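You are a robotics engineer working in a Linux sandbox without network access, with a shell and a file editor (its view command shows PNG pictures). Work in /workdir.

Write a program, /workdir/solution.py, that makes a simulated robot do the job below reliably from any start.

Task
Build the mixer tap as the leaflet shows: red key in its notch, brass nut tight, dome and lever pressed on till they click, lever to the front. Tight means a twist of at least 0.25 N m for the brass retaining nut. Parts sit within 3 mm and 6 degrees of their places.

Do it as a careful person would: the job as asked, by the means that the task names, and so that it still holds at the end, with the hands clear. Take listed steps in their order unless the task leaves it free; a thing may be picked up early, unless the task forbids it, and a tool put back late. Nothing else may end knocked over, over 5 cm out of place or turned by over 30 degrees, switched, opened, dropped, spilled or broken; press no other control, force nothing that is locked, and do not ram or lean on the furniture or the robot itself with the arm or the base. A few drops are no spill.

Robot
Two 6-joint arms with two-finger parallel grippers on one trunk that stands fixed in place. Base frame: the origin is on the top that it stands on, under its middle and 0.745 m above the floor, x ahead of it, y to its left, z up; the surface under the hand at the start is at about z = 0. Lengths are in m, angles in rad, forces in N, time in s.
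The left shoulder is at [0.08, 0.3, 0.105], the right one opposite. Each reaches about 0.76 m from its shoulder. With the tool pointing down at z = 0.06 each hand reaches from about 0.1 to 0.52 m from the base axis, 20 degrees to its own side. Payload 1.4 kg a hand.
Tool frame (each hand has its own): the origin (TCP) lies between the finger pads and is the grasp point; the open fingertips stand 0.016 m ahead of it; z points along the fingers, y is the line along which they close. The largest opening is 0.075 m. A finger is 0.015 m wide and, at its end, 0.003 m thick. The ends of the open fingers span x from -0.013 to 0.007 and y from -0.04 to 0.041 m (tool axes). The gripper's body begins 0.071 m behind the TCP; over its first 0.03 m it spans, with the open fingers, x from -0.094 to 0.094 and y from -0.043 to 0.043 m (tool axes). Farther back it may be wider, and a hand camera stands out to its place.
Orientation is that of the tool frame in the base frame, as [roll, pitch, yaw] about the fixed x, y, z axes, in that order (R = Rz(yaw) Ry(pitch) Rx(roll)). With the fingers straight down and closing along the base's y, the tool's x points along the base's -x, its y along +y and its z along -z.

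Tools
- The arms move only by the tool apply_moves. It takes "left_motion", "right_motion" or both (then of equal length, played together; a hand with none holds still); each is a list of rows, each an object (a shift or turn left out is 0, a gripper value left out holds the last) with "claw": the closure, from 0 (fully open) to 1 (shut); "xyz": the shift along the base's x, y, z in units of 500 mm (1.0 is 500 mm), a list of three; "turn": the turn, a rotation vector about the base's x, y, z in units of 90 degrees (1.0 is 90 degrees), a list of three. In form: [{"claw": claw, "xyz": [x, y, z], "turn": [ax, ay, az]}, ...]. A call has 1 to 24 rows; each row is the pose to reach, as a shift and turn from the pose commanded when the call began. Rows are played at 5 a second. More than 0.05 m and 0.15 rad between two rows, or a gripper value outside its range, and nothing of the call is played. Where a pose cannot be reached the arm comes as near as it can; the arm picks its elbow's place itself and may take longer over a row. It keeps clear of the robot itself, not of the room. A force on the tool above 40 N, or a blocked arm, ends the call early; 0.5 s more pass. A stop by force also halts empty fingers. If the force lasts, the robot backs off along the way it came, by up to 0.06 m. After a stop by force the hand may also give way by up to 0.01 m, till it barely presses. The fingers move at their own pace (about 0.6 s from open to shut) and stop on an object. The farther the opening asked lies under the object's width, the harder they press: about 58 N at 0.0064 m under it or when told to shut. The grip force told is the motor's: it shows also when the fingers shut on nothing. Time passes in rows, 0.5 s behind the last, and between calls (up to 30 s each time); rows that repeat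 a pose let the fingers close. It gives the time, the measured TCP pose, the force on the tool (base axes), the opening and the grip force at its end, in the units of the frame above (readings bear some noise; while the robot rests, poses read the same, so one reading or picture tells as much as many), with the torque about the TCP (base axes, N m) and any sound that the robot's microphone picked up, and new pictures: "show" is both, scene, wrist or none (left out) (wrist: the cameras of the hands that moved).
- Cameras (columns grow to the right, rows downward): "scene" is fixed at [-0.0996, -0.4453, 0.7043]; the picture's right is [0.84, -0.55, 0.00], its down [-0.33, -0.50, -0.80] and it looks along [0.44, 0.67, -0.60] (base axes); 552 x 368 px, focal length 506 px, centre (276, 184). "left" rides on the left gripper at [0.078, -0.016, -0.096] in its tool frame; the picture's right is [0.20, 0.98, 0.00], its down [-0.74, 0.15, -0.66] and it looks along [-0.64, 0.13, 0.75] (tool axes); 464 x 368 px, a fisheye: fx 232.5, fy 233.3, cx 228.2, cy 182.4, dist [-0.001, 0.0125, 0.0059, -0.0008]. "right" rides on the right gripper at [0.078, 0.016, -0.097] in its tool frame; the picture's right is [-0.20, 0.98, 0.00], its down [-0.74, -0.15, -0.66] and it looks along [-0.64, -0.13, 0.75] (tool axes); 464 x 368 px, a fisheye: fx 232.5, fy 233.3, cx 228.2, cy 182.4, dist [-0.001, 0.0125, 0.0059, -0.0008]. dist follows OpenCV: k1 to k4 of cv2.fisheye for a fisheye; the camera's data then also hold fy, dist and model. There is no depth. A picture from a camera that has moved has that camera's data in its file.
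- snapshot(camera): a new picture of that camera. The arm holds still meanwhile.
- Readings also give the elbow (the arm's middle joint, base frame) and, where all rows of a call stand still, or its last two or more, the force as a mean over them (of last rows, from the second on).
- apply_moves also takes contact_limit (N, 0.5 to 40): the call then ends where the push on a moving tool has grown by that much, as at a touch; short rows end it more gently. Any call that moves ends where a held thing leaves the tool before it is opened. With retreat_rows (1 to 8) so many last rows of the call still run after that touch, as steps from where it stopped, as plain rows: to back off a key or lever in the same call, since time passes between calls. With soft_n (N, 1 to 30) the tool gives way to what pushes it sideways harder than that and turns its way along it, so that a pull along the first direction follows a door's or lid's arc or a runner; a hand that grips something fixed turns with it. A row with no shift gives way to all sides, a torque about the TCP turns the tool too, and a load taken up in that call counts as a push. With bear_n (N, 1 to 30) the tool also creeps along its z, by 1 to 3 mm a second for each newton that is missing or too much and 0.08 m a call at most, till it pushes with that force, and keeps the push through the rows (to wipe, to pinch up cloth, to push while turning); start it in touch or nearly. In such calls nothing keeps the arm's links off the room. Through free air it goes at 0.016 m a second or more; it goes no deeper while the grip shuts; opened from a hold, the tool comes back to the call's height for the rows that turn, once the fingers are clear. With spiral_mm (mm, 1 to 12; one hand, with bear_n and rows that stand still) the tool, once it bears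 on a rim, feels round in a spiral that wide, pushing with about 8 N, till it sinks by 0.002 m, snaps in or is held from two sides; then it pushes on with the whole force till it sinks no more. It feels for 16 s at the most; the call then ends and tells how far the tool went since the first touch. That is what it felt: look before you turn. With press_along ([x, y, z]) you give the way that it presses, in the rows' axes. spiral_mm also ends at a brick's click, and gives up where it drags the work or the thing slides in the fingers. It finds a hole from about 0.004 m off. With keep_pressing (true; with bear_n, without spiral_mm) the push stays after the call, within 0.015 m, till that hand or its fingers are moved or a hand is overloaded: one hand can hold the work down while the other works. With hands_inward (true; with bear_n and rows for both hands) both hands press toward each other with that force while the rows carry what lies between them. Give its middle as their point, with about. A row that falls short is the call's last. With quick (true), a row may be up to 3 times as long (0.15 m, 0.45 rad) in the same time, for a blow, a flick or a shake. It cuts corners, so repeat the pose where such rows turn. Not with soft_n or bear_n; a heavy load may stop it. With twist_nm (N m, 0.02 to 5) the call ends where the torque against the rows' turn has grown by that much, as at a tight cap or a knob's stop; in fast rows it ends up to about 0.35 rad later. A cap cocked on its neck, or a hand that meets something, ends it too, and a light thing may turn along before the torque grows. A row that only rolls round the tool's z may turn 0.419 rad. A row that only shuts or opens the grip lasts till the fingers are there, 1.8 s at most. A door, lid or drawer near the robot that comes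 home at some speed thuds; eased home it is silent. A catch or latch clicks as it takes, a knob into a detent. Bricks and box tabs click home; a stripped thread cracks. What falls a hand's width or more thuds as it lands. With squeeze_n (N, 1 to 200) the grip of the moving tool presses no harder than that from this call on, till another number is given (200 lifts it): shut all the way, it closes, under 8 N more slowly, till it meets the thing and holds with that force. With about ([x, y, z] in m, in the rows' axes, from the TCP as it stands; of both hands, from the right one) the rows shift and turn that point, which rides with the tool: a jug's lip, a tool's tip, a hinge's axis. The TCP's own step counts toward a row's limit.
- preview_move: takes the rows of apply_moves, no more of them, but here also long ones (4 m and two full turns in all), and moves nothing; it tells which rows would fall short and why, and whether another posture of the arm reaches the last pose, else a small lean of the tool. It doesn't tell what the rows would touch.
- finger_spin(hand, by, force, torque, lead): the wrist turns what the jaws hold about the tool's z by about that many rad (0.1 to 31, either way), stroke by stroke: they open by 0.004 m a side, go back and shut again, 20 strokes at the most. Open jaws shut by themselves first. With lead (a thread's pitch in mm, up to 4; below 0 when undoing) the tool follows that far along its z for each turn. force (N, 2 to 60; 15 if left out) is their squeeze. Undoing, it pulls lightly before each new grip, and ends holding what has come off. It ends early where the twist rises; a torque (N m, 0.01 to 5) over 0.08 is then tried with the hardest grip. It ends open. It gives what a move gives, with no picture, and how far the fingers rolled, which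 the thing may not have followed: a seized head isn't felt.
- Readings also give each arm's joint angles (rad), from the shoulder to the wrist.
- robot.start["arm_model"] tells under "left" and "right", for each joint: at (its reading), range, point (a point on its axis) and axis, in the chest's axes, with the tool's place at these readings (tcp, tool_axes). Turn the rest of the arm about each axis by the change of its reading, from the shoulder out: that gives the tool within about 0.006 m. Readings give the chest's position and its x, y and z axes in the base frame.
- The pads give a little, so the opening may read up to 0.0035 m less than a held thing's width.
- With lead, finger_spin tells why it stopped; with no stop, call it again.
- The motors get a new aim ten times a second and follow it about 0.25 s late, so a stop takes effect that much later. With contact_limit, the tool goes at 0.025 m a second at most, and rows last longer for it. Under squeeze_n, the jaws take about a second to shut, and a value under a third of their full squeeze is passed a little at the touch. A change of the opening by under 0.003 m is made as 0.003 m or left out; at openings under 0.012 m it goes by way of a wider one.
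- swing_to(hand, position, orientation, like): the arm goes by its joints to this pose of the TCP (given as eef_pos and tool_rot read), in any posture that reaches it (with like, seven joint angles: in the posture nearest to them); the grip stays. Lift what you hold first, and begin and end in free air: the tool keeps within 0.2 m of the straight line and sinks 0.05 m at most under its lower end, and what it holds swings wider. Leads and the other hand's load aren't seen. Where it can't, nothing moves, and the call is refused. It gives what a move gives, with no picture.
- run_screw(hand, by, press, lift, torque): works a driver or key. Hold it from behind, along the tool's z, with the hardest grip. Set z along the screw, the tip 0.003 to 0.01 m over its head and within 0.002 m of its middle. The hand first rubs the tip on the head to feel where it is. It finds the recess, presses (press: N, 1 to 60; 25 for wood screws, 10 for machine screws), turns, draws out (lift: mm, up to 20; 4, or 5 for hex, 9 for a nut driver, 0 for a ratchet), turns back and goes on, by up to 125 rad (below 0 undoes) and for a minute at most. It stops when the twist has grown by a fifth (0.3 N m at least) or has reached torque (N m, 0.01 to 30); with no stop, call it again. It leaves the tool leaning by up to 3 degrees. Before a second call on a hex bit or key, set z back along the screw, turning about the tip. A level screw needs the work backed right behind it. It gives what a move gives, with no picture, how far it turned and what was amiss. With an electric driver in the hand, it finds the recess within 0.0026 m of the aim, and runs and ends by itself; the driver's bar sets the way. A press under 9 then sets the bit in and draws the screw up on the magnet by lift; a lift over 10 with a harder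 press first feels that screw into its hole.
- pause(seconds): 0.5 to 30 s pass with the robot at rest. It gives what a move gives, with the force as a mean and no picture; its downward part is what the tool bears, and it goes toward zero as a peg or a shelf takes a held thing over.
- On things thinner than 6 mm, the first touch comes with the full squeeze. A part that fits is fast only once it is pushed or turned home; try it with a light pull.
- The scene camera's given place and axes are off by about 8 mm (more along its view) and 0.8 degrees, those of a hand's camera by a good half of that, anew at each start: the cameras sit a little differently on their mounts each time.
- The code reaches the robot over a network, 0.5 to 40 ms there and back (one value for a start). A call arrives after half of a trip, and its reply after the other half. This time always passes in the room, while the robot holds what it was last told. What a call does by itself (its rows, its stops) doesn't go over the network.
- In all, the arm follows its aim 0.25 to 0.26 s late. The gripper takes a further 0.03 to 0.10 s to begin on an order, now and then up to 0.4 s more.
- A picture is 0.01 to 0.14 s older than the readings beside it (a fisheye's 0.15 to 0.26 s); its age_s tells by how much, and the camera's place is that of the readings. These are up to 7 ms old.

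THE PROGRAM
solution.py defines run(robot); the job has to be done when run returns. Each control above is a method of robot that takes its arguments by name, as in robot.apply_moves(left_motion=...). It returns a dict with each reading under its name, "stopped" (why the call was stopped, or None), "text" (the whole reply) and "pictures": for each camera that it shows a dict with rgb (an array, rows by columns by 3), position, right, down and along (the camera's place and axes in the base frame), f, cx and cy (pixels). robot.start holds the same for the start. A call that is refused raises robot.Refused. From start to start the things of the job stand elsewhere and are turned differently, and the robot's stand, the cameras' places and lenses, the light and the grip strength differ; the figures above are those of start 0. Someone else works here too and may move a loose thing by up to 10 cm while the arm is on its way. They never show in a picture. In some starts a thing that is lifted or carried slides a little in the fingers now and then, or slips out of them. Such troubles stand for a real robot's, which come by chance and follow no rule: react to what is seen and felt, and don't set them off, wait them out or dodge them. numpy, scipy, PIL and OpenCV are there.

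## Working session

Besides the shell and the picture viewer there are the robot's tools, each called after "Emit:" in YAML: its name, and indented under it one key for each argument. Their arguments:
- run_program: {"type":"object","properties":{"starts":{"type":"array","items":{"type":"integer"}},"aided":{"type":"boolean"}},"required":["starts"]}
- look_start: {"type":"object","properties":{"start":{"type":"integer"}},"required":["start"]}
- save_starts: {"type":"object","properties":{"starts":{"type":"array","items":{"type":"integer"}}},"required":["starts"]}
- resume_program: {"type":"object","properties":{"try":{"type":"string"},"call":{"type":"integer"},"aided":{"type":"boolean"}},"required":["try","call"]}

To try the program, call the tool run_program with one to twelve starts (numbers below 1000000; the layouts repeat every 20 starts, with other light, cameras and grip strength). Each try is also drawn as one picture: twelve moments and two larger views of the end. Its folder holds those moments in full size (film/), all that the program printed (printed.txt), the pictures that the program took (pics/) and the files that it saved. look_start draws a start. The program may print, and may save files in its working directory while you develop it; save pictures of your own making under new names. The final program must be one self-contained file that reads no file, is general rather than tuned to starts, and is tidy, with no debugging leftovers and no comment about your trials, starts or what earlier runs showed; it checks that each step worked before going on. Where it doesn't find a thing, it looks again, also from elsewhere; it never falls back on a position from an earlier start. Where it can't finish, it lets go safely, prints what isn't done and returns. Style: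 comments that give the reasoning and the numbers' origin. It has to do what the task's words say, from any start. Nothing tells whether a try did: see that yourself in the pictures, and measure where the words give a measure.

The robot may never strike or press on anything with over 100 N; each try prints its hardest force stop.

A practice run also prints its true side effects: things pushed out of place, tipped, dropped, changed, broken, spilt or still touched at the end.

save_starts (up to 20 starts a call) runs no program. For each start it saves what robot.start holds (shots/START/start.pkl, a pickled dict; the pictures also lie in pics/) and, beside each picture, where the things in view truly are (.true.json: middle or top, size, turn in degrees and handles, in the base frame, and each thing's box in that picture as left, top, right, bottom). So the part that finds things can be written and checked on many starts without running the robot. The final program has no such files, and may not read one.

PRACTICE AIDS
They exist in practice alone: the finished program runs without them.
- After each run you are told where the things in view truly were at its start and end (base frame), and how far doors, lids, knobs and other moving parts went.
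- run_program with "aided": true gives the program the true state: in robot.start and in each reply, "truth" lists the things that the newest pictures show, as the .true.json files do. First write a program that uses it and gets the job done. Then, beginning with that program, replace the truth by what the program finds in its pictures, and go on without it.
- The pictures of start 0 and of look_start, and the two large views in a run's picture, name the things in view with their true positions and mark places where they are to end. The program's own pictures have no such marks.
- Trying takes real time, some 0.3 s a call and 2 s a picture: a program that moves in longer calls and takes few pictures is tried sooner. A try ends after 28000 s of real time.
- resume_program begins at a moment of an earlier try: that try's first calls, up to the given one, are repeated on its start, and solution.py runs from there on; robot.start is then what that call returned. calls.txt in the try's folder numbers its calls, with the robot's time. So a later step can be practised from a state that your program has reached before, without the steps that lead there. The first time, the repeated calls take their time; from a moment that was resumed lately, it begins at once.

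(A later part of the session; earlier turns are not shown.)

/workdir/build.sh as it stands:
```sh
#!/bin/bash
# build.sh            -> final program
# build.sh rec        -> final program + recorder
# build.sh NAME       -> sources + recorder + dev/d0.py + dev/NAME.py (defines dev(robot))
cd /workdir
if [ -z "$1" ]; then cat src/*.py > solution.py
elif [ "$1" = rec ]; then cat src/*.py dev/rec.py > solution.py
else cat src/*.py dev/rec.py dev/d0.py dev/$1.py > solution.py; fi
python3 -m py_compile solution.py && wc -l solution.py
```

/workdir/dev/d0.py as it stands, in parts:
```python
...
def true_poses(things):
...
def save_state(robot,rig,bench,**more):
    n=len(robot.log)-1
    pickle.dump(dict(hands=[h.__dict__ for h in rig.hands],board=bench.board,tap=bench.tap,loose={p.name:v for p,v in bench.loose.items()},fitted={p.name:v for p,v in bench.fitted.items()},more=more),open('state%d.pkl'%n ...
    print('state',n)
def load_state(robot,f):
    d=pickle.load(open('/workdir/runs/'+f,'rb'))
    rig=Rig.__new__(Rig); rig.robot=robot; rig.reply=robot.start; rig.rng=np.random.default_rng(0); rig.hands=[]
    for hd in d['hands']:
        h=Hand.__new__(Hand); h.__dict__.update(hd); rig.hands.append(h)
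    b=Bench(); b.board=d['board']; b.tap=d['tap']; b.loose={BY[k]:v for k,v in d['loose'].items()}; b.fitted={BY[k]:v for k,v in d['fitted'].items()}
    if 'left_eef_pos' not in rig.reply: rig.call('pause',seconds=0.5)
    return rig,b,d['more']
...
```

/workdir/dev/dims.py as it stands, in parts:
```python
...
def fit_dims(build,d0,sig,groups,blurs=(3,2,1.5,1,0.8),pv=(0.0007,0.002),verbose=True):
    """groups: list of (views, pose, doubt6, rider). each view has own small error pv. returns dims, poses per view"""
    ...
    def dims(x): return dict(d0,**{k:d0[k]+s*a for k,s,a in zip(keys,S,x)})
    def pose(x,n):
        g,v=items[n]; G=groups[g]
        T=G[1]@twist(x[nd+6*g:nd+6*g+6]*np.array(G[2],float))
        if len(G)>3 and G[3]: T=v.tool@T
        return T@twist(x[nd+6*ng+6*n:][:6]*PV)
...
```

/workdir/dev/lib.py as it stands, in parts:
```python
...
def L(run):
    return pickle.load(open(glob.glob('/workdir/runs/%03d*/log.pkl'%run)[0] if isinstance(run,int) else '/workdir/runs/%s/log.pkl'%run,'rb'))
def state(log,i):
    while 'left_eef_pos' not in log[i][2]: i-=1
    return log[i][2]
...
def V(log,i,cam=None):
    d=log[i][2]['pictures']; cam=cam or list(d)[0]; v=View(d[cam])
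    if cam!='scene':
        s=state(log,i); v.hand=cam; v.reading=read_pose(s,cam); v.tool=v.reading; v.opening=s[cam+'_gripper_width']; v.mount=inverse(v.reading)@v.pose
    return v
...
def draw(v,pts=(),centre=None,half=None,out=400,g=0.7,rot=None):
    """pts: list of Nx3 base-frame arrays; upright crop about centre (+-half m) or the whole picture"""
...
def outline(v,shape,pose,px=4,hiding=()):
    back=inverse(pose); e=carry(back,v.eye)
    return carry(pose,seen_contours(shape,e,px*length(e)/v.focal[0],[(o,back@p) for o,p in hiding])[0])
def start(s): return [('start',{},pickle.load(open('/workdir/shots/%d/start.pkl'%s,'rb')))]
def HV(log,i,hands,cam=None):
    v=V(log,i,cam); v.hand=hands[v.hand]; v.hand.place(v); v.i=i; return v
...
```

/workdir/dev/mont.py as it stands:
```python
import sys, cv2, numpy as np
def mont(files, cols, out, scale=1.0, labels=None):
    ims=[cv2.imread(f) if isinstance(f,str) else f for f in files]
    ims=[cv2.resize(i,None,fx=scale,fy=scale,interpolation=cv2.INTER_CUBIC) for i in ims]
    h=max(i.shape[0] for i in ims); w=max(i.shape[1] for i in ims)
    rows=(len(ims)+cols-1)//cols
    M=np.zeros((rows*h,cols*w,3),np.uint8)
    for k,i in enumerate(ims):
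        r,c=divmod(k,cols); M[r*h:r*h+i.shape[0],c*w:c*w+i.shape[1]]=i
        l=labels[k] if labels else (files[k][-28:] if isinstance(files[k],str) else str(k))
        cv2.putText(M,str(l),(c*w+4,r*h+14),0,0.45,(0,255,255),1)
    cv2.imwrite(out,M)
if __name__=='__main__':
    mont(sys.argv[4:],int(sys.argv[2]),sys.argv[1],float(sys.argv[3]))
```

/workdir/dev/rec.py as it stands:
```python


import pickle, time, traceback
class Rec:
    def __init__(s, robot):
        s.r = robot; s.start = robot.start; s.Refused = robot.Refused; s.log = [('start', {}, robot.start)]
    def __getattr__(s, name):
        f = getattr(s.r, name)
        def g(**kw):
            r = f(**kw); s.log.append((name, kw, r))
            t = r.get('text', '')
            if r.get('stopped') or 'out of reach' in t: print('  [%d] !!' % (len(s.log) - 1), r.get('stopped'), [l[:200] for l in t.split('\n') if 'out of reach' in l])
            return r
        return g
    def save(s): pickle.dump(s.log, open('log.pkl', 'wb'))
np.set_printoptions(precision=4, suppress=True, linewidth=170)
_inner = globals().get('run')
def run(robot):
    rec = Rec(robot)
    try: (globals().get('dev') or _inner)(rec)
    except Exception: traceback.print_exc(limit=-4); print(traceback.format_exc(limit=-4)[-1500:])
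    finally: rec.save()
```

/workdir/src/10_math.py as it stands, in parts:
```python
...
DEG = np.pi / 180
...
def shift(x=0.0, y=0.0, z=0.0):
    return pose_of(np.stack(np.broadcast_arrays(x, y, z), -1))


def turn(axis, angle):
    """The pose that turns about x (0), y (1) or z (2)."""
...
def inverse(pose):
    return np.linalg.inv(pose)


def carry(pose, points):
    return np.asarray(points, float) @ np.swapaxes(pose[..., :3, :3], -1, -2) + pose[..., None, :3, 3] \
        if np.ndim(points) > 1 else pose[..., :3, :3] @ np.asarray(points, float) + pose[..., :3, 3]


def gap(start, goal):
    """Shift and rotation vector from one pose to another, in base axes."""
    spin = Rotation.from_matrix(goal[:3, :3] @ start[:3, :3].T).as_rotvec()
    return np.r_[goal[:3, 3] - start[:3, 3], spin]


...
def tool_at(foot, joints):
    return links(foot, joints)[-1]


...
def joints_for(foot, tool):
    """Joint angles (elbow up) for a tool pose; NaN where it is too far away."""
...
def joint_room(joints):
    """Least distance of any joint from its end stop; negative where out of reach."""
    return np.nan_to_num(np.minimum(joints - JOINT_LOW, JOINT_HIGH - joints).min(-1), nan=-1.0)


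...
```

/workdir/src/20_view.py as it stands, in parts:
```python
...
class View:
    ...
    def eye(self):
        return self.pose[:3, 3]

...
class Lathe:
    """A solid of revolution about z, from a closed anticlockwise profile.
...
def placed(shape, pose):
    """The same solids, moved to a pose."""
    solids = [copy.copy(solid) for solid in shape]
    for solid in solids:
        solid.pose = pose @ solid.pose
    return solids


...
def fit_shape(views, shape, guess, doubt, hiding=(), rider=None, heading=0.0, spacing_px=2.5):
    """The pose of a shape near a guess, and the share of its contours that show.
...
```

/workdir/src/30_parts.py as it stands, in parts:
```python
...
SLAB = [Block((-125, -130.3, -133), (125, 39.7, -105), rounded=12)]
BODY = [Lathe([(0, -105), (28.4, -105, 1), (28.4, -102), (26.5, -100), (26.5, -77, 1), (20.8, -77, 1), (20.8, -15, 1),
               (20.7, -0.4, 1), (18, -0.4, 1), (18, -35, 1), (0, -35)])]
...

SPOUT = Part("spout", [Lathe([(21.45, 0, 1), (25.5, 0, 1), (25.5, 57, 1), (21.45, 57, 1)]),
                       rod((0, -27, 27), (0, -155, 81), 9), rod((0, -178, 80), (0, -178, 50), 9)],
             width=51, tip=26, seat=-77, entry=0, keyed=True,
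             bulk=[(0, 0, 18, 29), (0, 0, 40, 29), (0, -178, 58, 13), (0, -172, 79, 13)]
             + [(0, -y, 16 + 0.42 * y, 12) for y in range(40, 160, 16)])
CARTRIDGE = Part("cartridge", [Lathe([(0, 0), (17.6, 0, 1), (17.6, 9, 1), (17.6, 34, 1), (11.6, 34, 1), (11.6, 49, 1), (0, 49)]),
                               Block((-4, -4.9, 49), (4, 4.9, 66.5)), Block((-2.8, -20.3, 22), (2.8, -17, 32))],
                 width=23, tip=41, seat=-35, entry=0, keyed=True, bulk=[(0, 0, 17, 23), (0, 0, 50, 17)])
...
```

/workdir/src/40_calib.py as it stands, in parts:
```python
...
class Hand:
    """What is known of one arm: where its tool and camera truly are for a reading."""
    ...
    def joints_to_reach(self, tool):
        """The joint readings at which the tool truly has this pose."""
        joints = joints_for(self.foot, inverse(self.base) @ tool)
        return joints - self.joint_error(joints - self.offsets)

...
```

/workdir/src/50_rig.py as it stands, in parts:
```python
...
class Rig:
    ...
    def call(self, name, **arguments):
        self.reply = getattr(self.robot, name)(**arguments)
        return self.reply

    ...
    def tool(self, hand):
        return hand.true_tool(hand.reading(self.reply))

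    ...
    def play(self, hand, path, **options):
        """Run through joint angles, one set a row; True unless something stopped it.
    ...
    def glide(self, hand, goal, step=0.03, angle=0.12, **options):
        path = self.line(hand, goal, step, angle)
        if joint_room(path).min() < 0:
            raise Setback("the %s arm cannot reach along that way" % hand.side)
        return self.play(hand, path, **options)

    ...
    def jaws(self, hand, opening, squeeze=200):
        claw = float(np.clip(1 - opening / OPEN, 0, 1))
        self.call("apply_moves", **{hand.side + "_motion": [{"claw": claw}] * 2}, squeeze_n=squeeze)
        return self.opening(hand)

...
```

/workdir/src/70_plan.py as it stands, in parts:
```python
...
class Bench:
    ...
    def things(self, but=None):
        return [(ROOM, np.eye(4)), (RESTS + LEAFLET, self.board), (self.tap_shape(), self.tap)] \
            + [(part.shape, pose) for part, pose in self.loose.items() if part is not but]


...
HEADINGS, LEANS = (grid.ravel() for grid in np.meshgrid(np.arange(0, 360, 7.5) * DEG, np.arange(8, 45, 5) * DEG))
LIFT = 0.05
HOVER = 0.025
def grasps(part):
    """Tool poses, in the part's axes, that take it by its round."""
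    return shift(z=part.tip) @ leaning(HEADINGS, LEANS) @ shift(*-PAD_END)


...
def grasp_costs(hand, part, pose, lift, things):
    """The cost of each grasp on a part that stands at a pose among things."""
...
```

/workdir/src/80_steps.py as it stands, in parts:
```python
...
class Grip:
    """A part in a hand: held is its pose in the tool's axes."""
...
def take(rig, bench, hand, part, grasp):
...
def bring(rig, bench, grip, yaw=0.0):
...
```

Emit:
run_program:
  starts: [2]
  aided: true

```text
start 2: the program ran to its end; ended at 90 s after 56 calls; force stops 0; side effects: tap spout is still touched; picture: runs/010_start2/film.png
truly, at the start (base frame, m): granite offcut with the tap body middle [0.277, 0.084, 0.078], turned 2.0 degrees; swivel spout middle [0.415, 0.421, 0.034], turned 94.0 degrees; tap cartridge middle [0.431, -0.067, 0.043], turned -99.0 degrees; brass retaining nut middle [0.405, -0.19, 0.016], turned -90.0 degrees; chrome dome middle [0.305, -0.19, 0.023], turned -90.0 degrees; tap lever middle [0.294, -0.1, 0.025], turned -90.0 degrees; tap kit board middle [0.335, 0.11, 0.032], turned -90.0 degrees; mixer tap leaflet middle [0.599, 0.114, 0.133], turned -88.0 degrees
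truly, at the end (base frame, m): granite offcut with the tap body middle [0.277, 0.084, 0.078], turned 2.0 degrees; swivel spout middle [0.279, 0.047, 0.113], turned 3.0 degrees; tap cartridge middle [0.431, -0.067, 0.043], turned -99.0 degrees; brass retaining nut middle [0.405, -0.19, 0.016], turned -90.0 degrees; chrome dome middle [0.305, -0.19, 0.023], turned -90.0 degrees; tap lever middle [0.294, -0.1, 0.025], turned -90.0 degrees; tap kit board middle [0.335, 0.11, 0.032], turned -90.0 degrees; mixer tap leaflet middle [0.599, 0.114, 0.133], turned -88.0 degrees
agree 505
state 30
grasp [292.5  23. ] 0.25867043182362176 0.478942258665027
  see spout [ 0.8 -1.3  1.5  3.   0.7  0.9] 0.58
  see spout [-0.2  0.2  0.4  0.3  0.   0.1] 0.58
  see spout [-0.1  0.  -0.2 -0.1  0.1 -0.3] 0.47
  width 0.051 [0.9 0.8 1.2 0.3 0.3 0.1]
  held [ 0.2  0.4 -0.   0.7 -0.6  0.9] 0.57
  tap [ 1.6 -2.8 -3.9  0.2 -0.2 -0. ] 0.64
  tap [ 0.1  1.9  0.9 -0.2  0.   0.2] 0.67
  tap [ 0.   0.2 -0.2  0.1  0.1 -0.1] 0.69
rel [-0.2  0.1  4.7 -0.4 -0.   0.1]
state 54
time_s: 90.3
left_eef_pos: [0.2698, 0.1217, 0.1235]
left_tool_rot: [3.11, 0.503, 1.967]
left_contact_force: [-0.8, -0.1, -1.7]
left_mean force: [0.57, -0.19, 0.87]
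left_moment: [0.11, 0.03, 0.0]
left_gripper_width: 0.0507
left_grip_force: 54.7
left_joint angles: [0.644, -0.262, 0.0, 2.086, 0.86, 1.353, -0.471]
left_elbow: [0.0211, 0.3288, 0.36]
right_eef_pos: [0.3108, -0.5032, 0.239]
right_tool_rot: [-2.787, 0.229, -2.056]
right_contact_force: [-0.2, -0.3, 0.1]
right_mean force: [-0.32, 0.63, -0.6]
right_moment: [-0.01, 0.03, -0.03]
right_gripper_width: 0.0749
right_grip_force: 0.1
right_joint angles: [-0.696, -0.033, 0.0, 1.426, 1.436, 1.286, -1.695]
right_elbow: [0.0689, -0.3072, 0.369]
left joints allow a turn about the tool's z of: [1.571, -2.618]
the left tool went since the first touch: [-0.0001, 0.0006, -0.0362]
chest position: [0.0001, 0.0, 0.1052]
chest axes: [[1.0, 0.0, 0.0], [0.0, 1.0, 0.0], [0.0, 0.0, 1.0]]
rel [ -1.7   0.7 -70.5  -1.9  -0.4  -0.8]
state 56
```

```bash
cd /workdir; cat >> dev/lib.py <<'E'
def ST(f):
    d=pickle.load(open('/workdir/runs/'+f,'rb')); hands={}
    for hd in d['hands']:
        h=Hand.__new__(Hand); h.__dict__.update(hd); hands[h.side]=h
    return hands,d
def mm(g): return (np.asarray(g)*np.repeat([1000,57.3],3)[:len(g)]).round(1)
def pics(log): return [i for i,l in enumerate(log) if l[2].get('pictures')]
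E
cat > /tmp/a.py <<'E'
exec(open('dev/lib.py').read())
log=L(10); hands,d=ST('010_start2/state54.pkl'); I=[i for i in pics(log) if i>30]; print(I)
ims=[]
for i in (I[3],I[4],I[-2],I[-1]):
    v=HV(log,i,hands); sp=v.tool@d['more']['held']
    ims.append(draw(v,[outline(v,SPOUT.shape,sp),outline(v,SLAB+BODY,d['tap'],hiding=[(SPOUT.shape,sp)])],out=640))
mont(ims,2,'viz/a.png')
print(log[55][2]['text'][-600:])
E
python3 /tmp/a.py
```

```text
[33, 36, 38, 41, 43, 47, 52, 54, 56]
 0.3288, 0.36]
right_eef_pos: [0.3108, -0.5032, 0.239]
right_tool_rot: [-2.787, 0.229, -2.056]
right_contact_force: [-0.2, -0.3, 0.1]
right_mean force: [-0.32, 0.63, -0.6]
right_moment: [-0.01, 0.03, -0.03]
right_gripper_width: 0.0749
right_grip_force: 0.1
right_joint angles: [-0.696, -0.033, 0.0, 1.426, 1.436, 1.286, -1.695]
right_elbow: [0.0689, -0.3072, 0.369]
left joints allow a turn about the tool's z of: [1.571, -2.618]
the left tool went since the first touch: [-0.0001, 0.0006, -0.0362]
chest position: [0.0001, 0.0, 0.1052]
chest axes: [[1.0, 0.0, 0.0], [0.0, 1.0, 0.0], [0.0, 0.0, 1.0]]
```

View /workdir/viz/a.png

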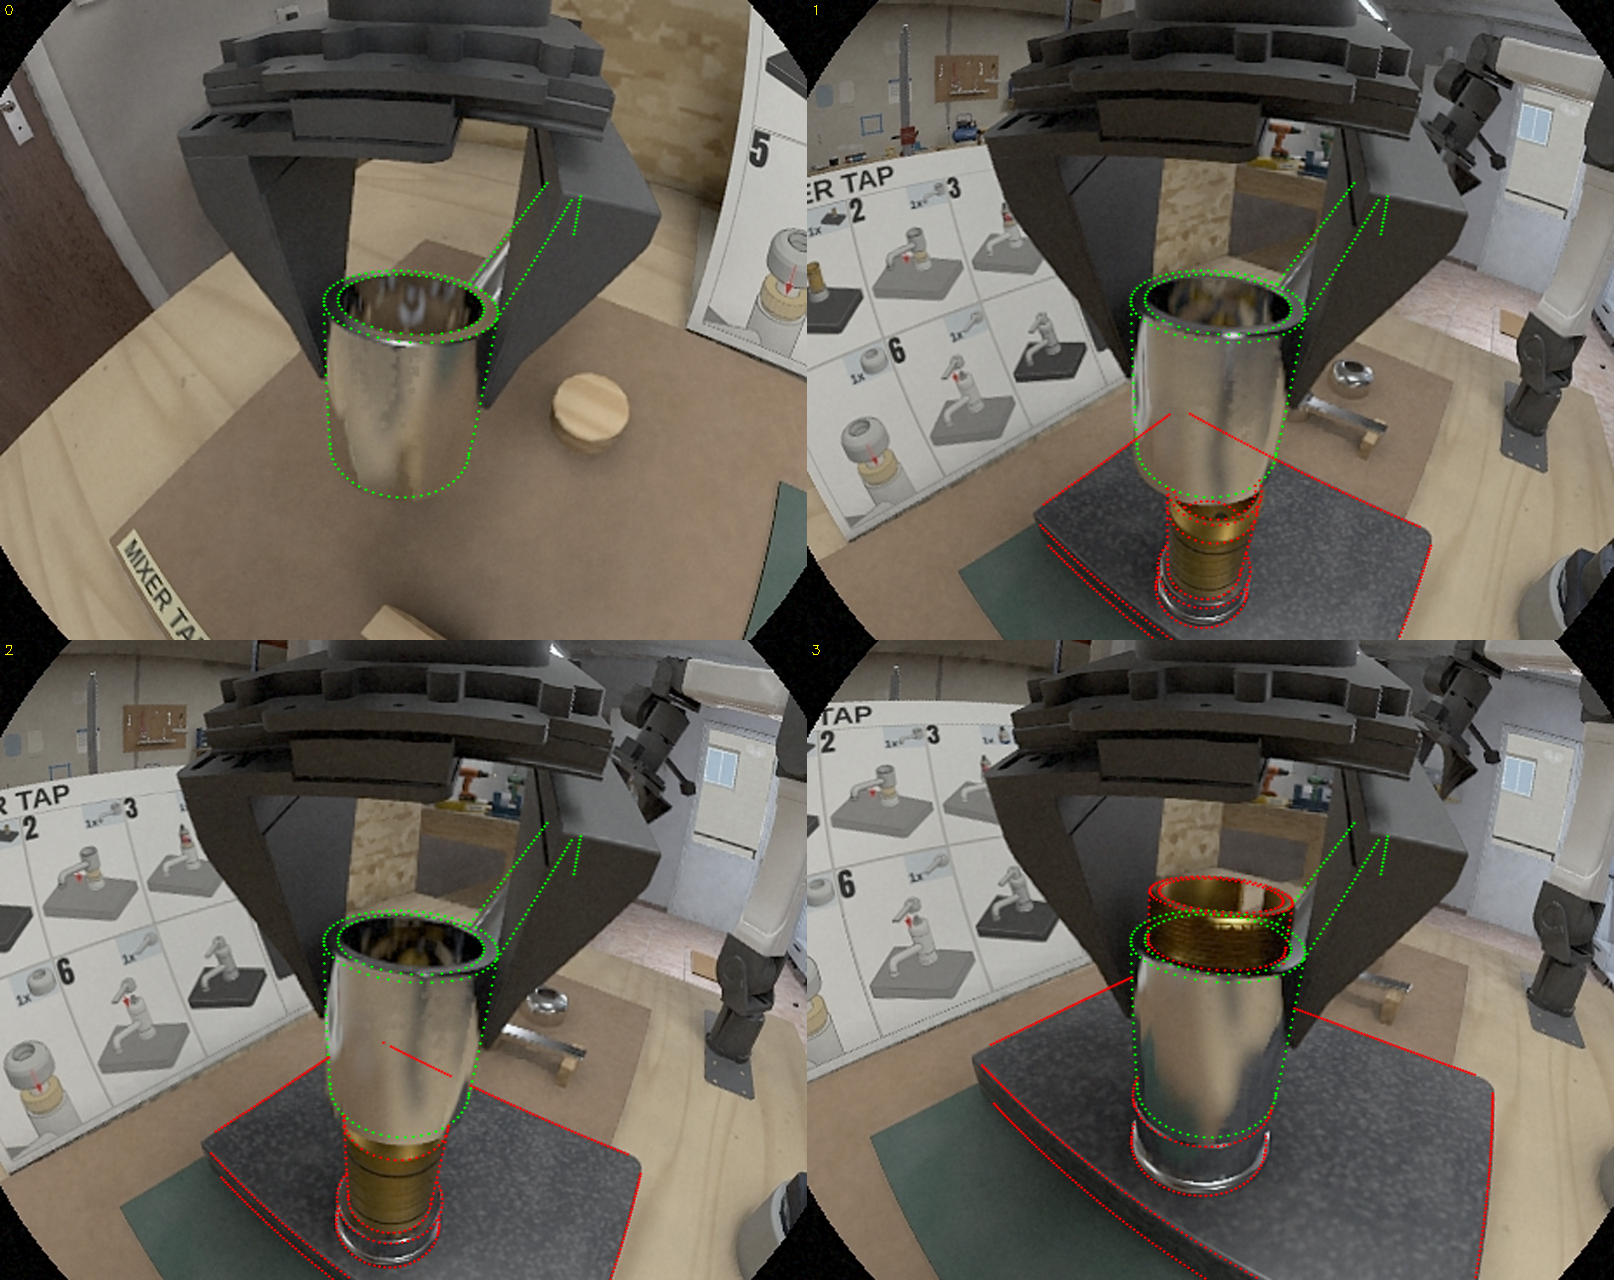

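```bash
cd /workdir; cat > /tmp/a.py <<'E'
exec(open('dev/dims.py').read())
log=L(10); hands,d=ST('010_start2/state54.pkl')
W={i:HV(log,i,hands) for i in (33,36,38,41,43,47,52,54,56)}
def build(D): return [Lathe([(D['ri'],0,1),(D['ro'],0,1),(D['ro'],D['h'],1),(D['ri'],D['h'],1)])]
held=d['more']['held']@shift(z=-.003)
pick=W[38].tool@held
D,P,V_=fit_dims(build,dict(ri=21.45,ro=25.5,h=60),{'*':.3,'h':3},[([W[33],W[36],W[38]],pick,[.002]*3+[.02,.02,0]),([W[41],W[43],W[47],W[52]],held,[.002]*3+[.02,.02,0],True)])
def b2(D): return SLAB+[Lathe([(0,-105),(D['rb'],-105,1),(D['rb'],-102),(D['rc'],-100),(D['rc'],D['zc'],1),(D['r'],D['zc'],1),(D['r'],-26,1),(D['r'],-15,1),(D['rt'],-0.4,1),(D['ri'],-.4,1),(D['ri'],-35,1),(0,-35)])]
ims=[draw(v,[outline(v,build(D),p,6)],centre=carry(p,(0,0,.03)),half=.045,out=400) for v,p in zip(V_,P)]
v=W[56]; ims.append(draw(v,[],centre=carry(d['tap'],(0,0,-.045)),half=.065,out=400))
mont(ims,4,'viz/a.png')
for v,p in zip(V_,P): print(v.i,mm(gap(v.tool@held,p)))
p,s=fit_shape([v],SLAB+BODY+placed(build(D),shift(z=-.077)),d['tap'],[.0015]*3+[.005]*3); print(mm(gap(d['tap'],p)),s)
E
python3 /tmp/a.py
```

```text
ri=21.46(0.13) ro=25.65(0.16) h=59.01(0.38) support [0.65 0.67 0.67 0.49 0.64 0.61 0.59]
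33 [  2.6  -1.1 -48.1   3.9   1.4   0.8]
36 [  2.7   1.2 -17.    0.6  -0.2  -0.5]
38 [ 0.2  0.9 -1.6  0.1 -0.  -0. ]
41 [-0.4 -0.8  0.1 -1.3  1.5  0.5]
43 [-1.   2.3  0.8  1.9  1.6 -0. ]
47 [-0.9  2.   0.6  1.9  1.6  0. ]
52 [-0.9  1.8  0.5  1.8  1.6  0. ]
[ 0.  -0.   0.1  0.   0.  -0. ] 0.4890450135527317
```

View /workdir/viz/a.png

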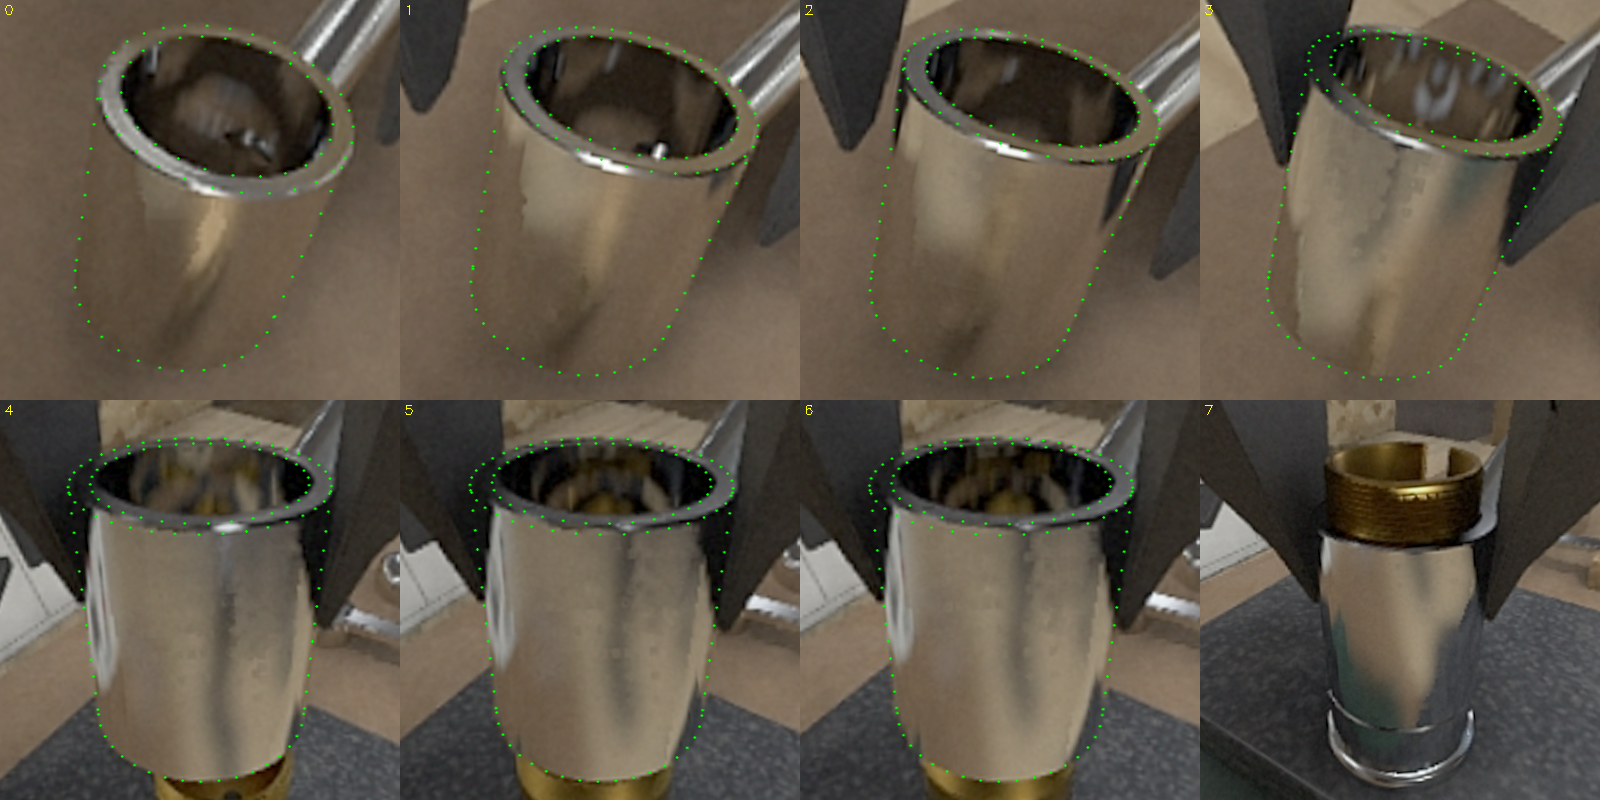

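```bash
cd /workdir; sed -i 's/(25.5, 57, 1), (21.45, 57, 1)/(25.6, 59.5, 1), (21.45, 59.5, 1)/; s/(25.5, 0, 1)/(25.6, 0, 1)/; s/rod((0, -27, 27), (0, -155, 81), 9), rod((0, -178, 80), (0, -178, 50), 9)/rod((0, -27, 29), (0, -155, 82), 9), rod((0, -178, 80), (0, -178, 52), 9)/' src/30_parts.py
cat >> dev/d0.py <<'E'
def rel(rig,b,g): 
    p=inverse(b.tap)@rig.tool(g.hand)@g.held
    return mm(gap(np.eye(4),p))
def extra(r): return [l[:150] for l in r['text'].split('\n') if not any(l.startswith(k) for k in('time_s','left_','right_','chest','left joints','right joints'))]
def say(tag,rig,b,g):
    r=rig.reply; s=g.hand.side
    print(tag,len(rig.robot.log)-1,rel(rig,b,g),'F',r[s+'_contact_force'],'M',r[s+'_moment'],'w',r[s+'_gripper_width'],extra(r))
def press(rig,b,g,**kw):
    rig.call('apply_moves',**{g.hand.side+'_motion':[{}]*kw.pop('n',2)},press_along=list(-b.tap[:3,2]),**kw); say('press %s'%kw,rig,b,g)
def swing(rig,b,g,angle,**kw):
    t=rig.tool(g.hand); n=int(abs(angle)/kw.pop('step',0.1))+1
    path=g.hand.joints_to_reach(b.tap@turn(2,np.linspace(0,angle,n+1)[1:])@inverse(b.tap)@t)
    assert joint_room(path).min()>0
    rig.play(g.hand,path,**kw); say('swing %.0f'%np.degrees(angle),rig,b,g)
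def leave(rig,b,g,up):
    rig.jaws(g.hand,g.part.gape); b.fitted[g.part]=shift(z=g.part.seat)
    rig.glide(g.hand,shift(z=up)@rig.tool(g.hand))
def best(h,P,b):
    a=grasp_costs(h,P,b.loose[P],LIFT,b.things(P)); o=[]
    yaws=[0] if P.keyed else np.arange(0,360,30)*DEG
    for y in yaws: o.append(a+grasp_costs(h,P,b.tap@shift(z=P.seat)@turn(2,y),P.entry-P.seat+HOVER,b.things(P)))
    j,k=np.unravel_index(np.argmin(o),np.shape(o)); print('grasp',P.name,np.degrees([HEADINGS[k],LEANS[k],yaws[j]]),np.min(o))
    return grasps(P)[k],yaws[j]
E
cat > dev/m2.py <<'E'
def dev(robot):
    rig,b,more=load_state(robot,'010_start2/state56.pkl'); h=rig.hands[0]
    g=Grip(h,SPOUT,more['held']@shift(z=-.003))
    say('start',rig,b,g)
    press(rig,b,g,bear_n=25)
    for a in (10,10,-10,-10): swing(rig,b,g,a*DEG); print(mm(gap(np.eye(4),truth_now(robot,h))))
    leave(rig,b,g,0.07)
    save_state(robot,rig,b)
    G,y=best(h,CARTRIDGE,b); g=take(rig,b,h,CARTRIDGE,G); bring(rig,b,g,y); say('over',rig,b,g); robot.snapshot(camera='left')
    save_state(robot,rig,b,held=g.held)
    press(rig,b,g,bear_n=12,spiral_mm=4); robot.snapshot(camera='left')
    save_state(robot,rig,b,held=g.held)
def truth_now(robot,h):
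    T=true_poses(robot.snapshot(camera=h.side)['truth']); return inverse(T['tap'])@T['spout']
E
./build.sh m2
```

```text
1162 solution.py
```

Emit:
resume_program:
  try: "010_start2"
  call: 56
  aided: true

```text
start 2: the program ran to its end; ended at 127 s after 43 calls; force stops 0; side effects: tap cartridge is still touched; picture: runs/011_start2/film.png
truly, at the start (base frame, m): granite offcut with the tap body middle [0.277, 0.084, 0.078], turned 2.0 degrees; swivel spout middle [0.415, 0.421, 0.034], turned 94.0 degrees; tap cartridge middle [0.431, -0.067, 0.043], turned -99.0 degrees; brass retaining nut middle [0.405, -0.19, 0.016], turned -90.0 degrees; chrome dome middle [0.305, -0.19, 0.023], turned -90.0 degrees; tap lever middle [0.294, -0.1, 0.025], turned -90.0 degrees; tap kit board middle [0.335, 0.11, 0.032], turned -90.0 degrees; mixer tap leaflet middle [0.599, 0.114, 0.133], turned -88.0 degrees
truly, at the end (base frame, m): granite offcut with the tap body middle [0.277, 0.084, 0.078], turned 2.0 degrees; swivel spout middle [0.28, 0.048, 0.113], turned 3.0 degrees; tap cartridge middle [0.275, 0.128, 0.157], turned -2.0 degrees; brass retaining nut middle [0.405, -0.19, 0.016], turned -90.0 degrees; chrome dome middle [0.305, -0.19, 0.023], turned -90.0 degrees; tap lever middle [0.294, -0.1, 0.025], turned -90.0 degrees; tap kit board middle [0.335, 0.11, 0.032], turned -90.0 degrees; mixer tap leaflet middle [0.599, 0.114, 0.133], turned -88.0 degrees
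start 0 [ -1.8   0.6 -73.5  -1.9  -0.4  -0.8] F [-1.8, 2.3, -1.4] M [0.04, 0.01, 0.01] w 0.0507 ['taken']
press {'bear_n': 25} 1 [ -1.7  -0.1 -74.5  -2.4  -0.9  -0.9] F [-1.0, 1.8, 7.0] M [0.01, 0.17, -0.08] w 0.0507 []
swing 10 2 [ -1.6  -0.5 -74.9  -2.9  -1.2   8.7] F [-2.9, 5.7, 5.8] M [-0.06, -0.01, -0.16] w 0.0507 []
[ -0.3  -1.  -74.5   0.    0.   10. ]
swing 10 4 [ -1.4  -0.5 -75.1  -2.8  -1.4  18.7] F [-2.3, 2.5, 10.4] M [0.09, 0.18, -0.04] w 0.0507 []
[  0.2  -1.2 -74.5   0.    0.   20. ]
swing -10 6 [ -1.6  -0.7 -75.3  -3.2  -1.3  10.3] F [-3.0, 3.9, 5.8] M [-0.09, 0.37, 0.11] w 0.0507 []
[ -0.   -0.7 -74.5   0.    0.   12. ]
swing -10 8 [ -1.6  -1.  -75.4  -3.1  -0.9   0.1] F [-3.9, 3.4, 3.1] M [0.09, 0.06, 0.12] w 0.0507 []
[ -0.1  -1.5 -74.5   0.    0.    2. ]
state 11
grasp cartridge [ 7.5 28.   0. ] 6.720160478948143
  see cartridge [ 3.2  1.8  0.2 -0.4  1.3 -0.1] 0.2
  see cartridge [-1.  -3.3  0.4  0.6 -2.6  0.6] 0.35
  see cartridge [ 0.5 -0.5 -0.4  0.4 -1.7  1.3] 0.27
  width 0.0224 [-1.3  0.5 -1.6 -0.3 -0.4 -0.1]
  held [ 1.1  0.1  0.4  0.2 -0.  -0.9] 0.55
  tap [-1.1  1.4 -0.4  0.3 -0.2  0.4] 0.58
  tap [ 1.2 -0.9 -0.  -0.1 -0.1 -0.2] 0.56
  tap [-0.4  0.2  1.1  0.2  0.1  0.2] 0.56
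over 40 [ 0.4 -0.3  3.  -0.1 -0.1 -0.3] F [0.7, 0.4, -1.1] M [-0.01, -0.04, -0.02] w 0.0221 []
state 41
  [42] !! stopped in row 2 (left hand): it sank and bears again, or is held from two sides; the commanded pose is now the measured one []
press {'bear_n': 12, 'spiral_mm': 4} 42 [  2.    0.3 -21.7  -1.7  -1.8  -0.3] F [1.2, -0.8, 1.7] M [0.05, 0.04, -0.02] w 0.0221 ['the left tool went since the first touch: [0.0004, 0.0004, -0.0057]', 'stopped in row 2 (left hand): it sank and bears again, or is held from two sides; the commanded pose is now the measured one']
state 43
```

```bash
cd /workdir; cat > /tmp/a.py <<'E'
exec(open('dev/lib.py').read())
log=L(11); hands,d=ST('011_start2/state41.pkl'); I=[i for i in pics(log) if i>11]; print(I)
_,d0=ST('011_start2/state11.pkl')
for t in log[I[-1]][2]['truth']: print({k:t[k] for k in ('name','centre','size','yaw','tilt','foot_top_z')}) if 'gran' in t['name'] or 'cart' in t['name'] or 'spout' in t['name'] else 0
ims=[]
T=true_poses(log[I[0]][2]['truth'])
for n,i in enumerate(I):
    v=HV(log,i,hands); p=v.tool@d['more']['held'] if n>2 else T['cartridge']
    ims.append(draw(v,[outline(v,CARTRIDGE.shape,p,5)]+([outline(v,BODY,d['tap'],5)] if n>3 else []),centre=carry(p,(0,0,.025)),half=.05,out=400))
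mont(ims,5,'viz/a.png')
E
python3 /tmp/a.py
```

```text
[14, 18, 22, 27, 29, 33, 39, 41, 43]
{'name': 'granite offcut with the tap body', 'centre': [0.277, 0.084, 0.078], 'size': [0.25, 0.17, 0.133], 'yaw': 2.0, 'tilt': 0, 'foot_top_z': [0.011, 0.144]}
{'name': 'swivel spout', 'centre': [0.28, 0.048, 0.113], 'size': [0.051, 0.213, 0.091], 'yaw': 3.0, 'tilt': 2, 'foot_top_z': [0.064, 0.162]}
{'name': 'tap cartridge', 'centre': [0.275, 0.128, 0.157], 'size': [0.035, 0.038, 0.067], 'yaw': -2.0, 'tilt': 2, 'foot_top_z': [0.122, 0.191]}
```

View /workdir/viz/a.png

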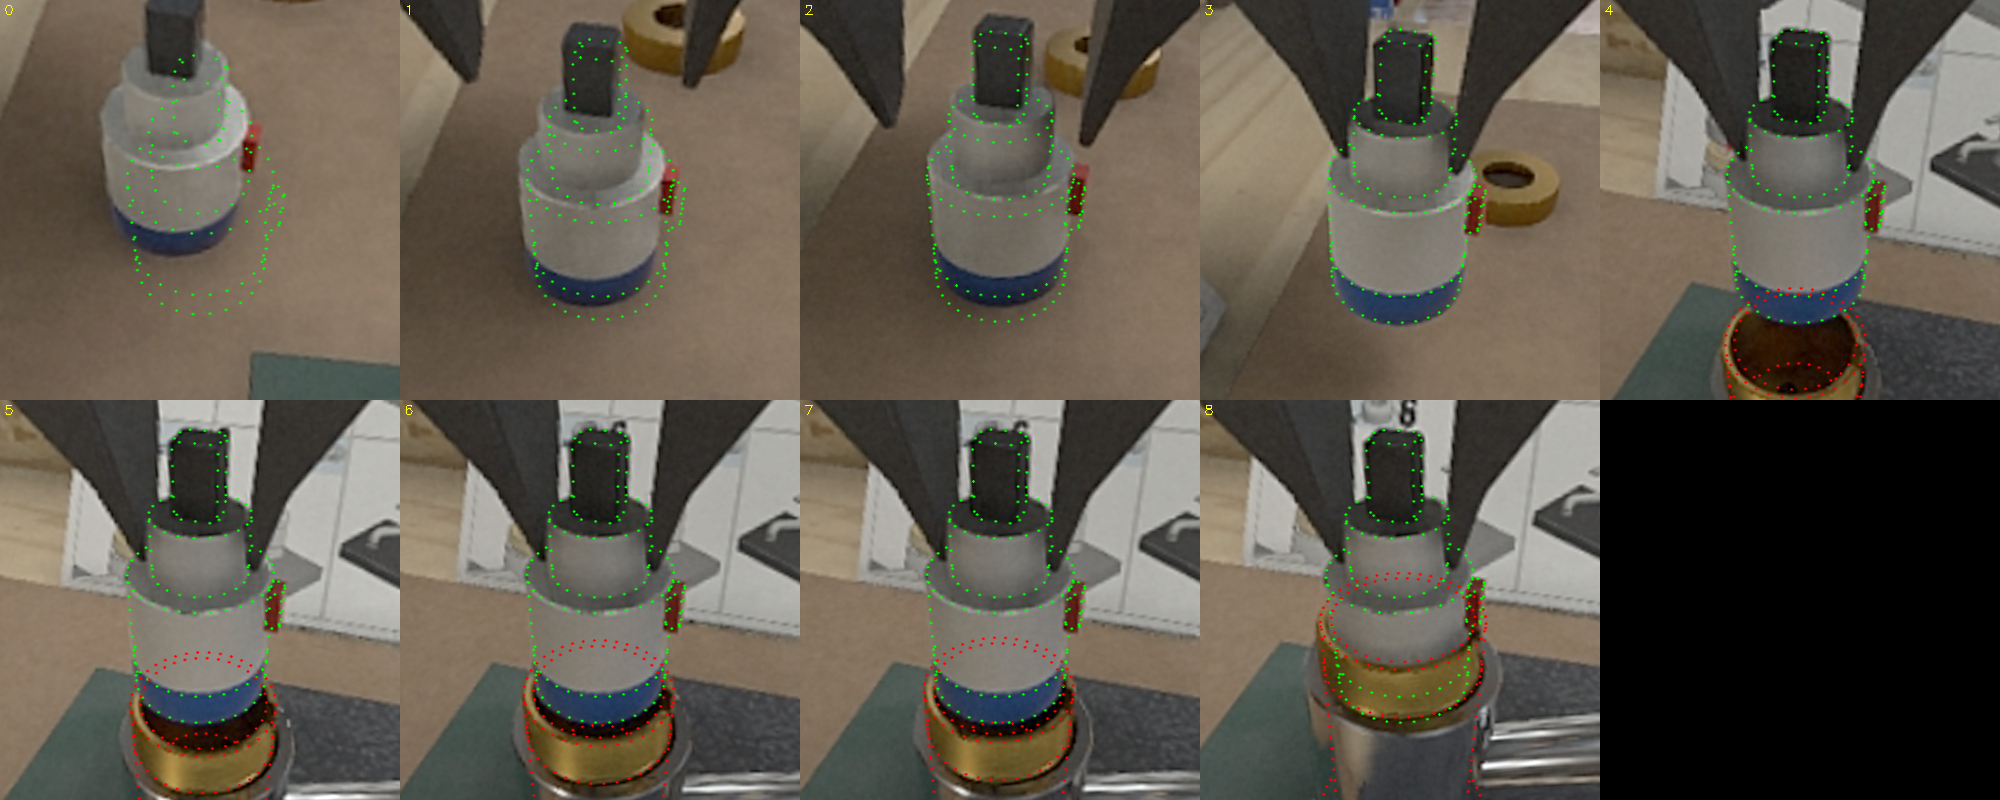

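```bash
cd /workdir; cat > /tmp/a.py <<'E'
exec(open('dev/lib.py').read())
for run in (10,11):
    log=L(run); st=start(2)[0][2]; H={h:Hand(h,st) for h in('left','right')}
    for i in pics(log)[1:]:
        cam=list(log[i][2]['pictures'])[0]; v=V(log,i)
        print(run,i,mm(gap(v.reading,v.pose@inverse(H[cam].mount))),log[i][2]['pictures'][cam].get('age_s'),log[i-1][0],len(log[i-1][1].get(cam+'_motion',[])))
print(log[14][2]['text'],log[14][2]['taken'])
for i in range(12,26): 
    r=log[i][2]
    if 'time_s' in r: print(i,r['time_s'],r['left_eef_pos'],r['left_tool_rot'],r['left_contact_force'],[np.round(np.array(x.get('xyz',[0,0,0]))*500,1) for x in log[i][1]['left_motion']][-1])
E
python3 /tmp/a.py
```

```text
10 6 [ 0.4 -0.3  0.6  0.  -0.   0. ] 0.18 apply_moves 14
10 8 [ 0.7 -0.7  0.4 -0.  -0.1  0.1] 0.166 apply_moves 16
10 10 [ 0.4  0.3 -0.4  0.1 -0.1  0.1] 0.166 apply_moves 6
10 12 [ 0.6 -0.1  1.3  0.  -0.   0.1] 0.188 apply_moves 12
10 14 [-0.5  1.5  0.8  0.1  0.1  0.2] 0.174 apply_moves 16
10 17 [-0.5 -0.4  0.1 -0.   0.   0.1] 0.162 apply_moves 3
10 19 [ 0.1 -0.3 -0.3  0.1  0.1 -0.1] 0.184 apply_moves 15
10 21 [-0.6 -0.  -0.6  0.   0.1  0.1] 0.171 apply_moves 15
10 23 [-0.5  0.3 -0.1  0.   0.1  0.1] 0.171 apply_moves 6
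10 25 [ 0.   0.5 -1.3  0.1  0.1  0.1] 0.192 apply_moves 12
10 27 [ 0.4  1.2 -0.8  0.   0.1  0. ] 0.189 apply_moves 16
10 30 [ 0.5 -0.4 -0.3  0.1  0.1  0. ] 0.2 apply_moves 3
10 33 [ 0.2  0.1  0.3  0.  -0.   0. ] 0.178 apply_moves 13
10 36 [ 0.5  0.2  0.2  0.  -0.  -0. ] 0.181 apply_moves 1
10 38 [ 0.3  0.2  0.4  0.  -0.1 -0. ] 0.183 apply_moves 1
10 41 [-0.1  0.4  0.1  0.1 -0.1 -0. ] 0.182 apply_moves 2
10 43 [-0.4 -1.1  0.5 -0.   0.  -0.1] 0.168 apply_moves 18
10 47 [-0.7 -1.   0.5  0.1  0.   0.1] 0.167 apply_moves 1
10 52 [-1.  -0.8  0.5 -0.   0.  -0. ] 0.185 apply_moves 1
10 54 [-0.6 -0.8  0.4 -0.  -0.  -0. ] 0.16 apply_moves 1
10 56 [-0.8 -1.2  0.3  0.   0.1 -0.1] 0.164 apply_moves 2
11 3 [-0.4 -0.9  0.5  0.   0.   0. ] 0.184 apply_moves 2
11 5 [-0.2 -0.8  0.6 -0.  -0.1 -0. ] 0.166 apply_moves 2
11 7 [-0.4 -0.8  0.7  0.  -0.   0. ] 0.171 apply_moves 2
11 9 [-0.4 -0.9  0.7  0.   0.  -0. ] 0.162 apply_moves 2
11 14 [-1.1 -0.7  0.3  0.1  0.   0. ] 0.189 apply_moves 8
11 18 [-1.1 -0.7  0.8 -0.  -0.   0.1] 0.164 apply_moves 1
11 22 [-1.4 -0.7  0.7  0.1 -0.   0. ] 0.167 apply_moves 1
11 27 [-1.1 -0.5  0.5 -0.   0.  -0. ] 0.17 apply_moves 2
11 29 [ 0.2  0.2  0.6  0.  -0.   0. ] 0.173 apply_moves 16
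11 33 [ 0.3 -0.2  0.5  0.  -0.  -0. ] 0.182 apply_moves 1
11 39 [ 0.1 -0.   0.7  0.1  0.   0. ] 0.181 apply_moves 1
11 41 [ 0.6 -0.2  0.6  0.1 -0.   0. ] 0.179 apply_moves 1
11 43 [ 0.4  0.   0.7  0.  -0.   0. ] 0.177 apply_moves 2
taken 
12 98.5 [0.2748, 0.1156, 0.186] [3.103, 0.55, 1.962] [-0.7, 0.9, -0.1] [0 0 0]
13 100.7 [0.4326, -0.0717, 0.125] [3.082, 0.552, 1.487] [-8.1, 7.4, -4.8] [ 154.8 -188.9  -62.4]
15 101.7 [0.4317, -0.0738, 0.0904] [3.122, 0.557, 1.501] [6.1, -5.6, 2.1] [  1.7   0.3 -31.4]
16 102.4 [0.4328, -0.0711, 0.0918] [3.118, 0.558, 1.499] [-6.7, 4.9, -3.3] [2.6 2.4 3.2]
17 103.1 [0.433, -0.0716, 0.094] [3.114, 0.562, 1.497] [-0.6, 0.4, -0.8] [ 1.  -0.2  1.3]
19 104.1 [0.4328, -0.0746, 0.0746] [3.059, 0.553, 1.482] [9.3, -7.4, 3.1] [ -2.4  -4.4 -19.2]
20 104.9 [0.4288, -0.0751, 0.0744] [3.065, 0.548, 1.491] [-7.9, 6.9, -2.8] [-2.2 -1.4  0.2]
21 105.6 [0.4312, -0.0766, 0.0775] [3.054, 0.557, 1.484] [-0.1, 0.0, -0.4] [ 1.3 -0.7  0.3]
23 106.5 [0.4286, -0.0781, 0.0724] [3.035, 0.532, 1.489] [3.1, -2.4, 2.3] [-1.8 -0.6 -2.7]
24 107.2 [0.4292, -0.0771, 0.0726] [3.035, 0.534, 1.492] [0.6, -0.2, -0.6] [0.8 0.9 2.4]
25 108.4 [0.4288, -0.0765, 0.0732] [3.034, 0.538, 1.494] [-1.3, 0.8, -0.3] [0 0 0]
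```

```bash
cd /workdir; cat > /tmp/a.py <<'E'
exec(open('dev/lib.py').read())
for run in (10,11):
    log=L(run); st=start(2)[0][2]; H={h:Hand(h,st) for h in('left','right')}
    for i in pics(log)[1:]:
        cam=list(log[i][2]['pictures'])[0]; v=V(log,i); r=state(log,i); a=r[cam+'_joint angles']
        if cam!='left' or (run==10 and i<33): continue
        q=np.array([-a[0],a[1],a[3]-np.pi/2,a[4]-np.pi/2,a[5]-np.pi/2,a[6]]); qq=joints_for(H[cam].foot,v.reading)
        if i==33: print(q,qq); sg=np.sign(q*qq)
        F=tool_at(H[cam].foot,np.sign(qq)*np.abs(q))
        print(run,i,'cam-read(tool ax)',mm(gap(np.eye(4),inverse(v.reading)@v.pose@inverse(H[cam].mount)))[:3],'read-FK',mm(gap(F,v.reading)),'cam-FK',mm(gap(F,v.pose@inverse(H[cam].mount)))[:3])
E
python3 /tmp/a.py
```

```text
[ 0.396   0.152   0.1292 -0.4098  0.0562 -0.002 ] [ 0.3958  0.1507  0.1302 -0.412   0.0554 -0.0012]
10 33 cam-read(tool ax) [-0.3 -0.  -0.3] read-FK [ 0.3 -0.1  0.1  0.  -0.2  0. ] cam-FK [ 0.6 -0.   0.4]
10 36 cam-read(tool ax) [-0.6  0.  -0.2] read-FK [-0.2  0.1 -0.3 -0.  -0.   0.1] cam-FK [ 0.3  0.4 -0.1]
10 38 cam-read(tool ax) [-0.4  0.  -0.3] read-FK [-0.2  0.2 -0.1 -0.1  0.1  0.1] cam-FK [0.1 0.4 0.3]
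10 41 cam-read(tool ax) [-0.1  0.4 -0.1] read-FK [ 0.2 -0.3 -0.1 -0.1  0.  -0.1] cam-FK [0.1 0.1 0. ]
10 43 cam-read(tool ax) [-0.9 -0.8 -0.1] read-FK [ 0.3  0.1  0.5 -0.1 -0.1  0.1] cam-FK [-0.2 -0.9  1. ]
10 47 cam-read(tool ax) [-0.8 -1.  -0.2] read-FK [-0.2  0.2  0.3 -0.1 -0.1 -0.1] cam-FK [-0.9 -0.8  0.8]
10 52 cam-read(tool ax) [-0.6 -1.2 -0.3] read-FK [ 0.1  0.1 -0.3  0.1 -0.1 -0. ] cam-FK [-0.8 -0.7  0.1]
10 54 cam-read(tool ax) [-0.6 -0.8 -0.1] read-FK [-0.2  0.  -0.2 -0.   0.   0. ] cam-FK [-0.8 -0.8  0.2]
10 56 cam-read(tool ax) [-0.9 -1.3  0.1] read-FK [-0.3 -0.  -0.2 -0.  -0.  -0. ] cam-FK [-1.2 -1.3  0.1]
11 3 cam-read(tool ax) [-0.7 -0.8 -0.2] read-FK [-0.2  0.4 -0.1 -0.   0.  -0. ] cam-FK [-0.6 -0.5  0.5]
11 5 cam-read(tool ax) [-0.6 -0.7 -0.3] read-FK [ 0.1 -0.   0.1  0.  -0.   0. ] cam-FK [-0.1 -0.8  0.6]
11 7 cam-read(tool ax) [-0.8 -0.8 -0.4] read-FK [ 0.1 -0.1  0.4 -0.1 -0.1 -0. ] cam-FK [-0.3 -1.   1.1]
11 9 cam-read(tool ax) [-1.  -0.7 -0.3] read-FK [-0.1 -0.1 -0.2 -0.  -0.1  0. ] cam-FK [-0.5 -1.   0.5]
11 14 cam-read(tool ax) [-0.8 -1.   0.1] read-FK [-0.7  0.1 -0.5  0.1  0.1 -0.1] cam-FK [-1.7 -0.6 -0.2]
11 18 cam-read(tool ax) [-1.1 -1.  -0.3] read-FK [-0.2 -0.1 -0.5  0.   0.  -0.1] cam-FK [-1.3 -0.8  0.3]
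11 22 cam-read(tool ax) [-1.  -1.3 -0.3] read-FK [-0.2 -0.5  0.4 -0.1 -0.1 -0.1] cam-FK [-1.6 -1.2  1.1]
11 27 cam-read(tool ax) [-0.8 -1.1 -0.3] read-FK [-0.1  0.3 -0.7  0.1  0.   0.1] cam-FK [-1.2 -0.2 -0.2]
11 29 cam-read(tool ax) [-0.5  0.1 -0.4] read-FK [ 0.2  0.1  0.2 -0.  -0.1  0.1] cam-FK [0.4 0.3 0.8]
[-0.85   -0.154   0.0542 -0.2378  0.3912  0.93  ] [-0.8507 -0.1545  0.0555 -0.2381  0.3916  0.9309]
11 33 cam-read(tool ax) [-0.4 -0.2 -0.3] read-FK [-0.2 -0.  -0.2  0.   0.   0. ] cam-FK [ 0.1 -0.2  0.3]
11 39 cam-read(tool ax) [-0.5 -0.1 -0.6] read-FK [-0.1  0.  -0.  -0.  -0.1 -0.1] cam-FK [-0.  -0.   0.7]
11 41 cam-read(tool ax) [-0.8 -0.3 -0.2] read-FK [ 0.1 -0.1 -0.1 -0.  -0.  -0. ] cam-FK [ 0.7 -0.3  0.5]
11 43 cam-read(tool ax) [-0.7 -0.1 -0.4] read-FK [-0.3 -0.1  0.  -0.  -0.1 -0. ] cam-FK [ 0.1 -0.1  0.7]
```

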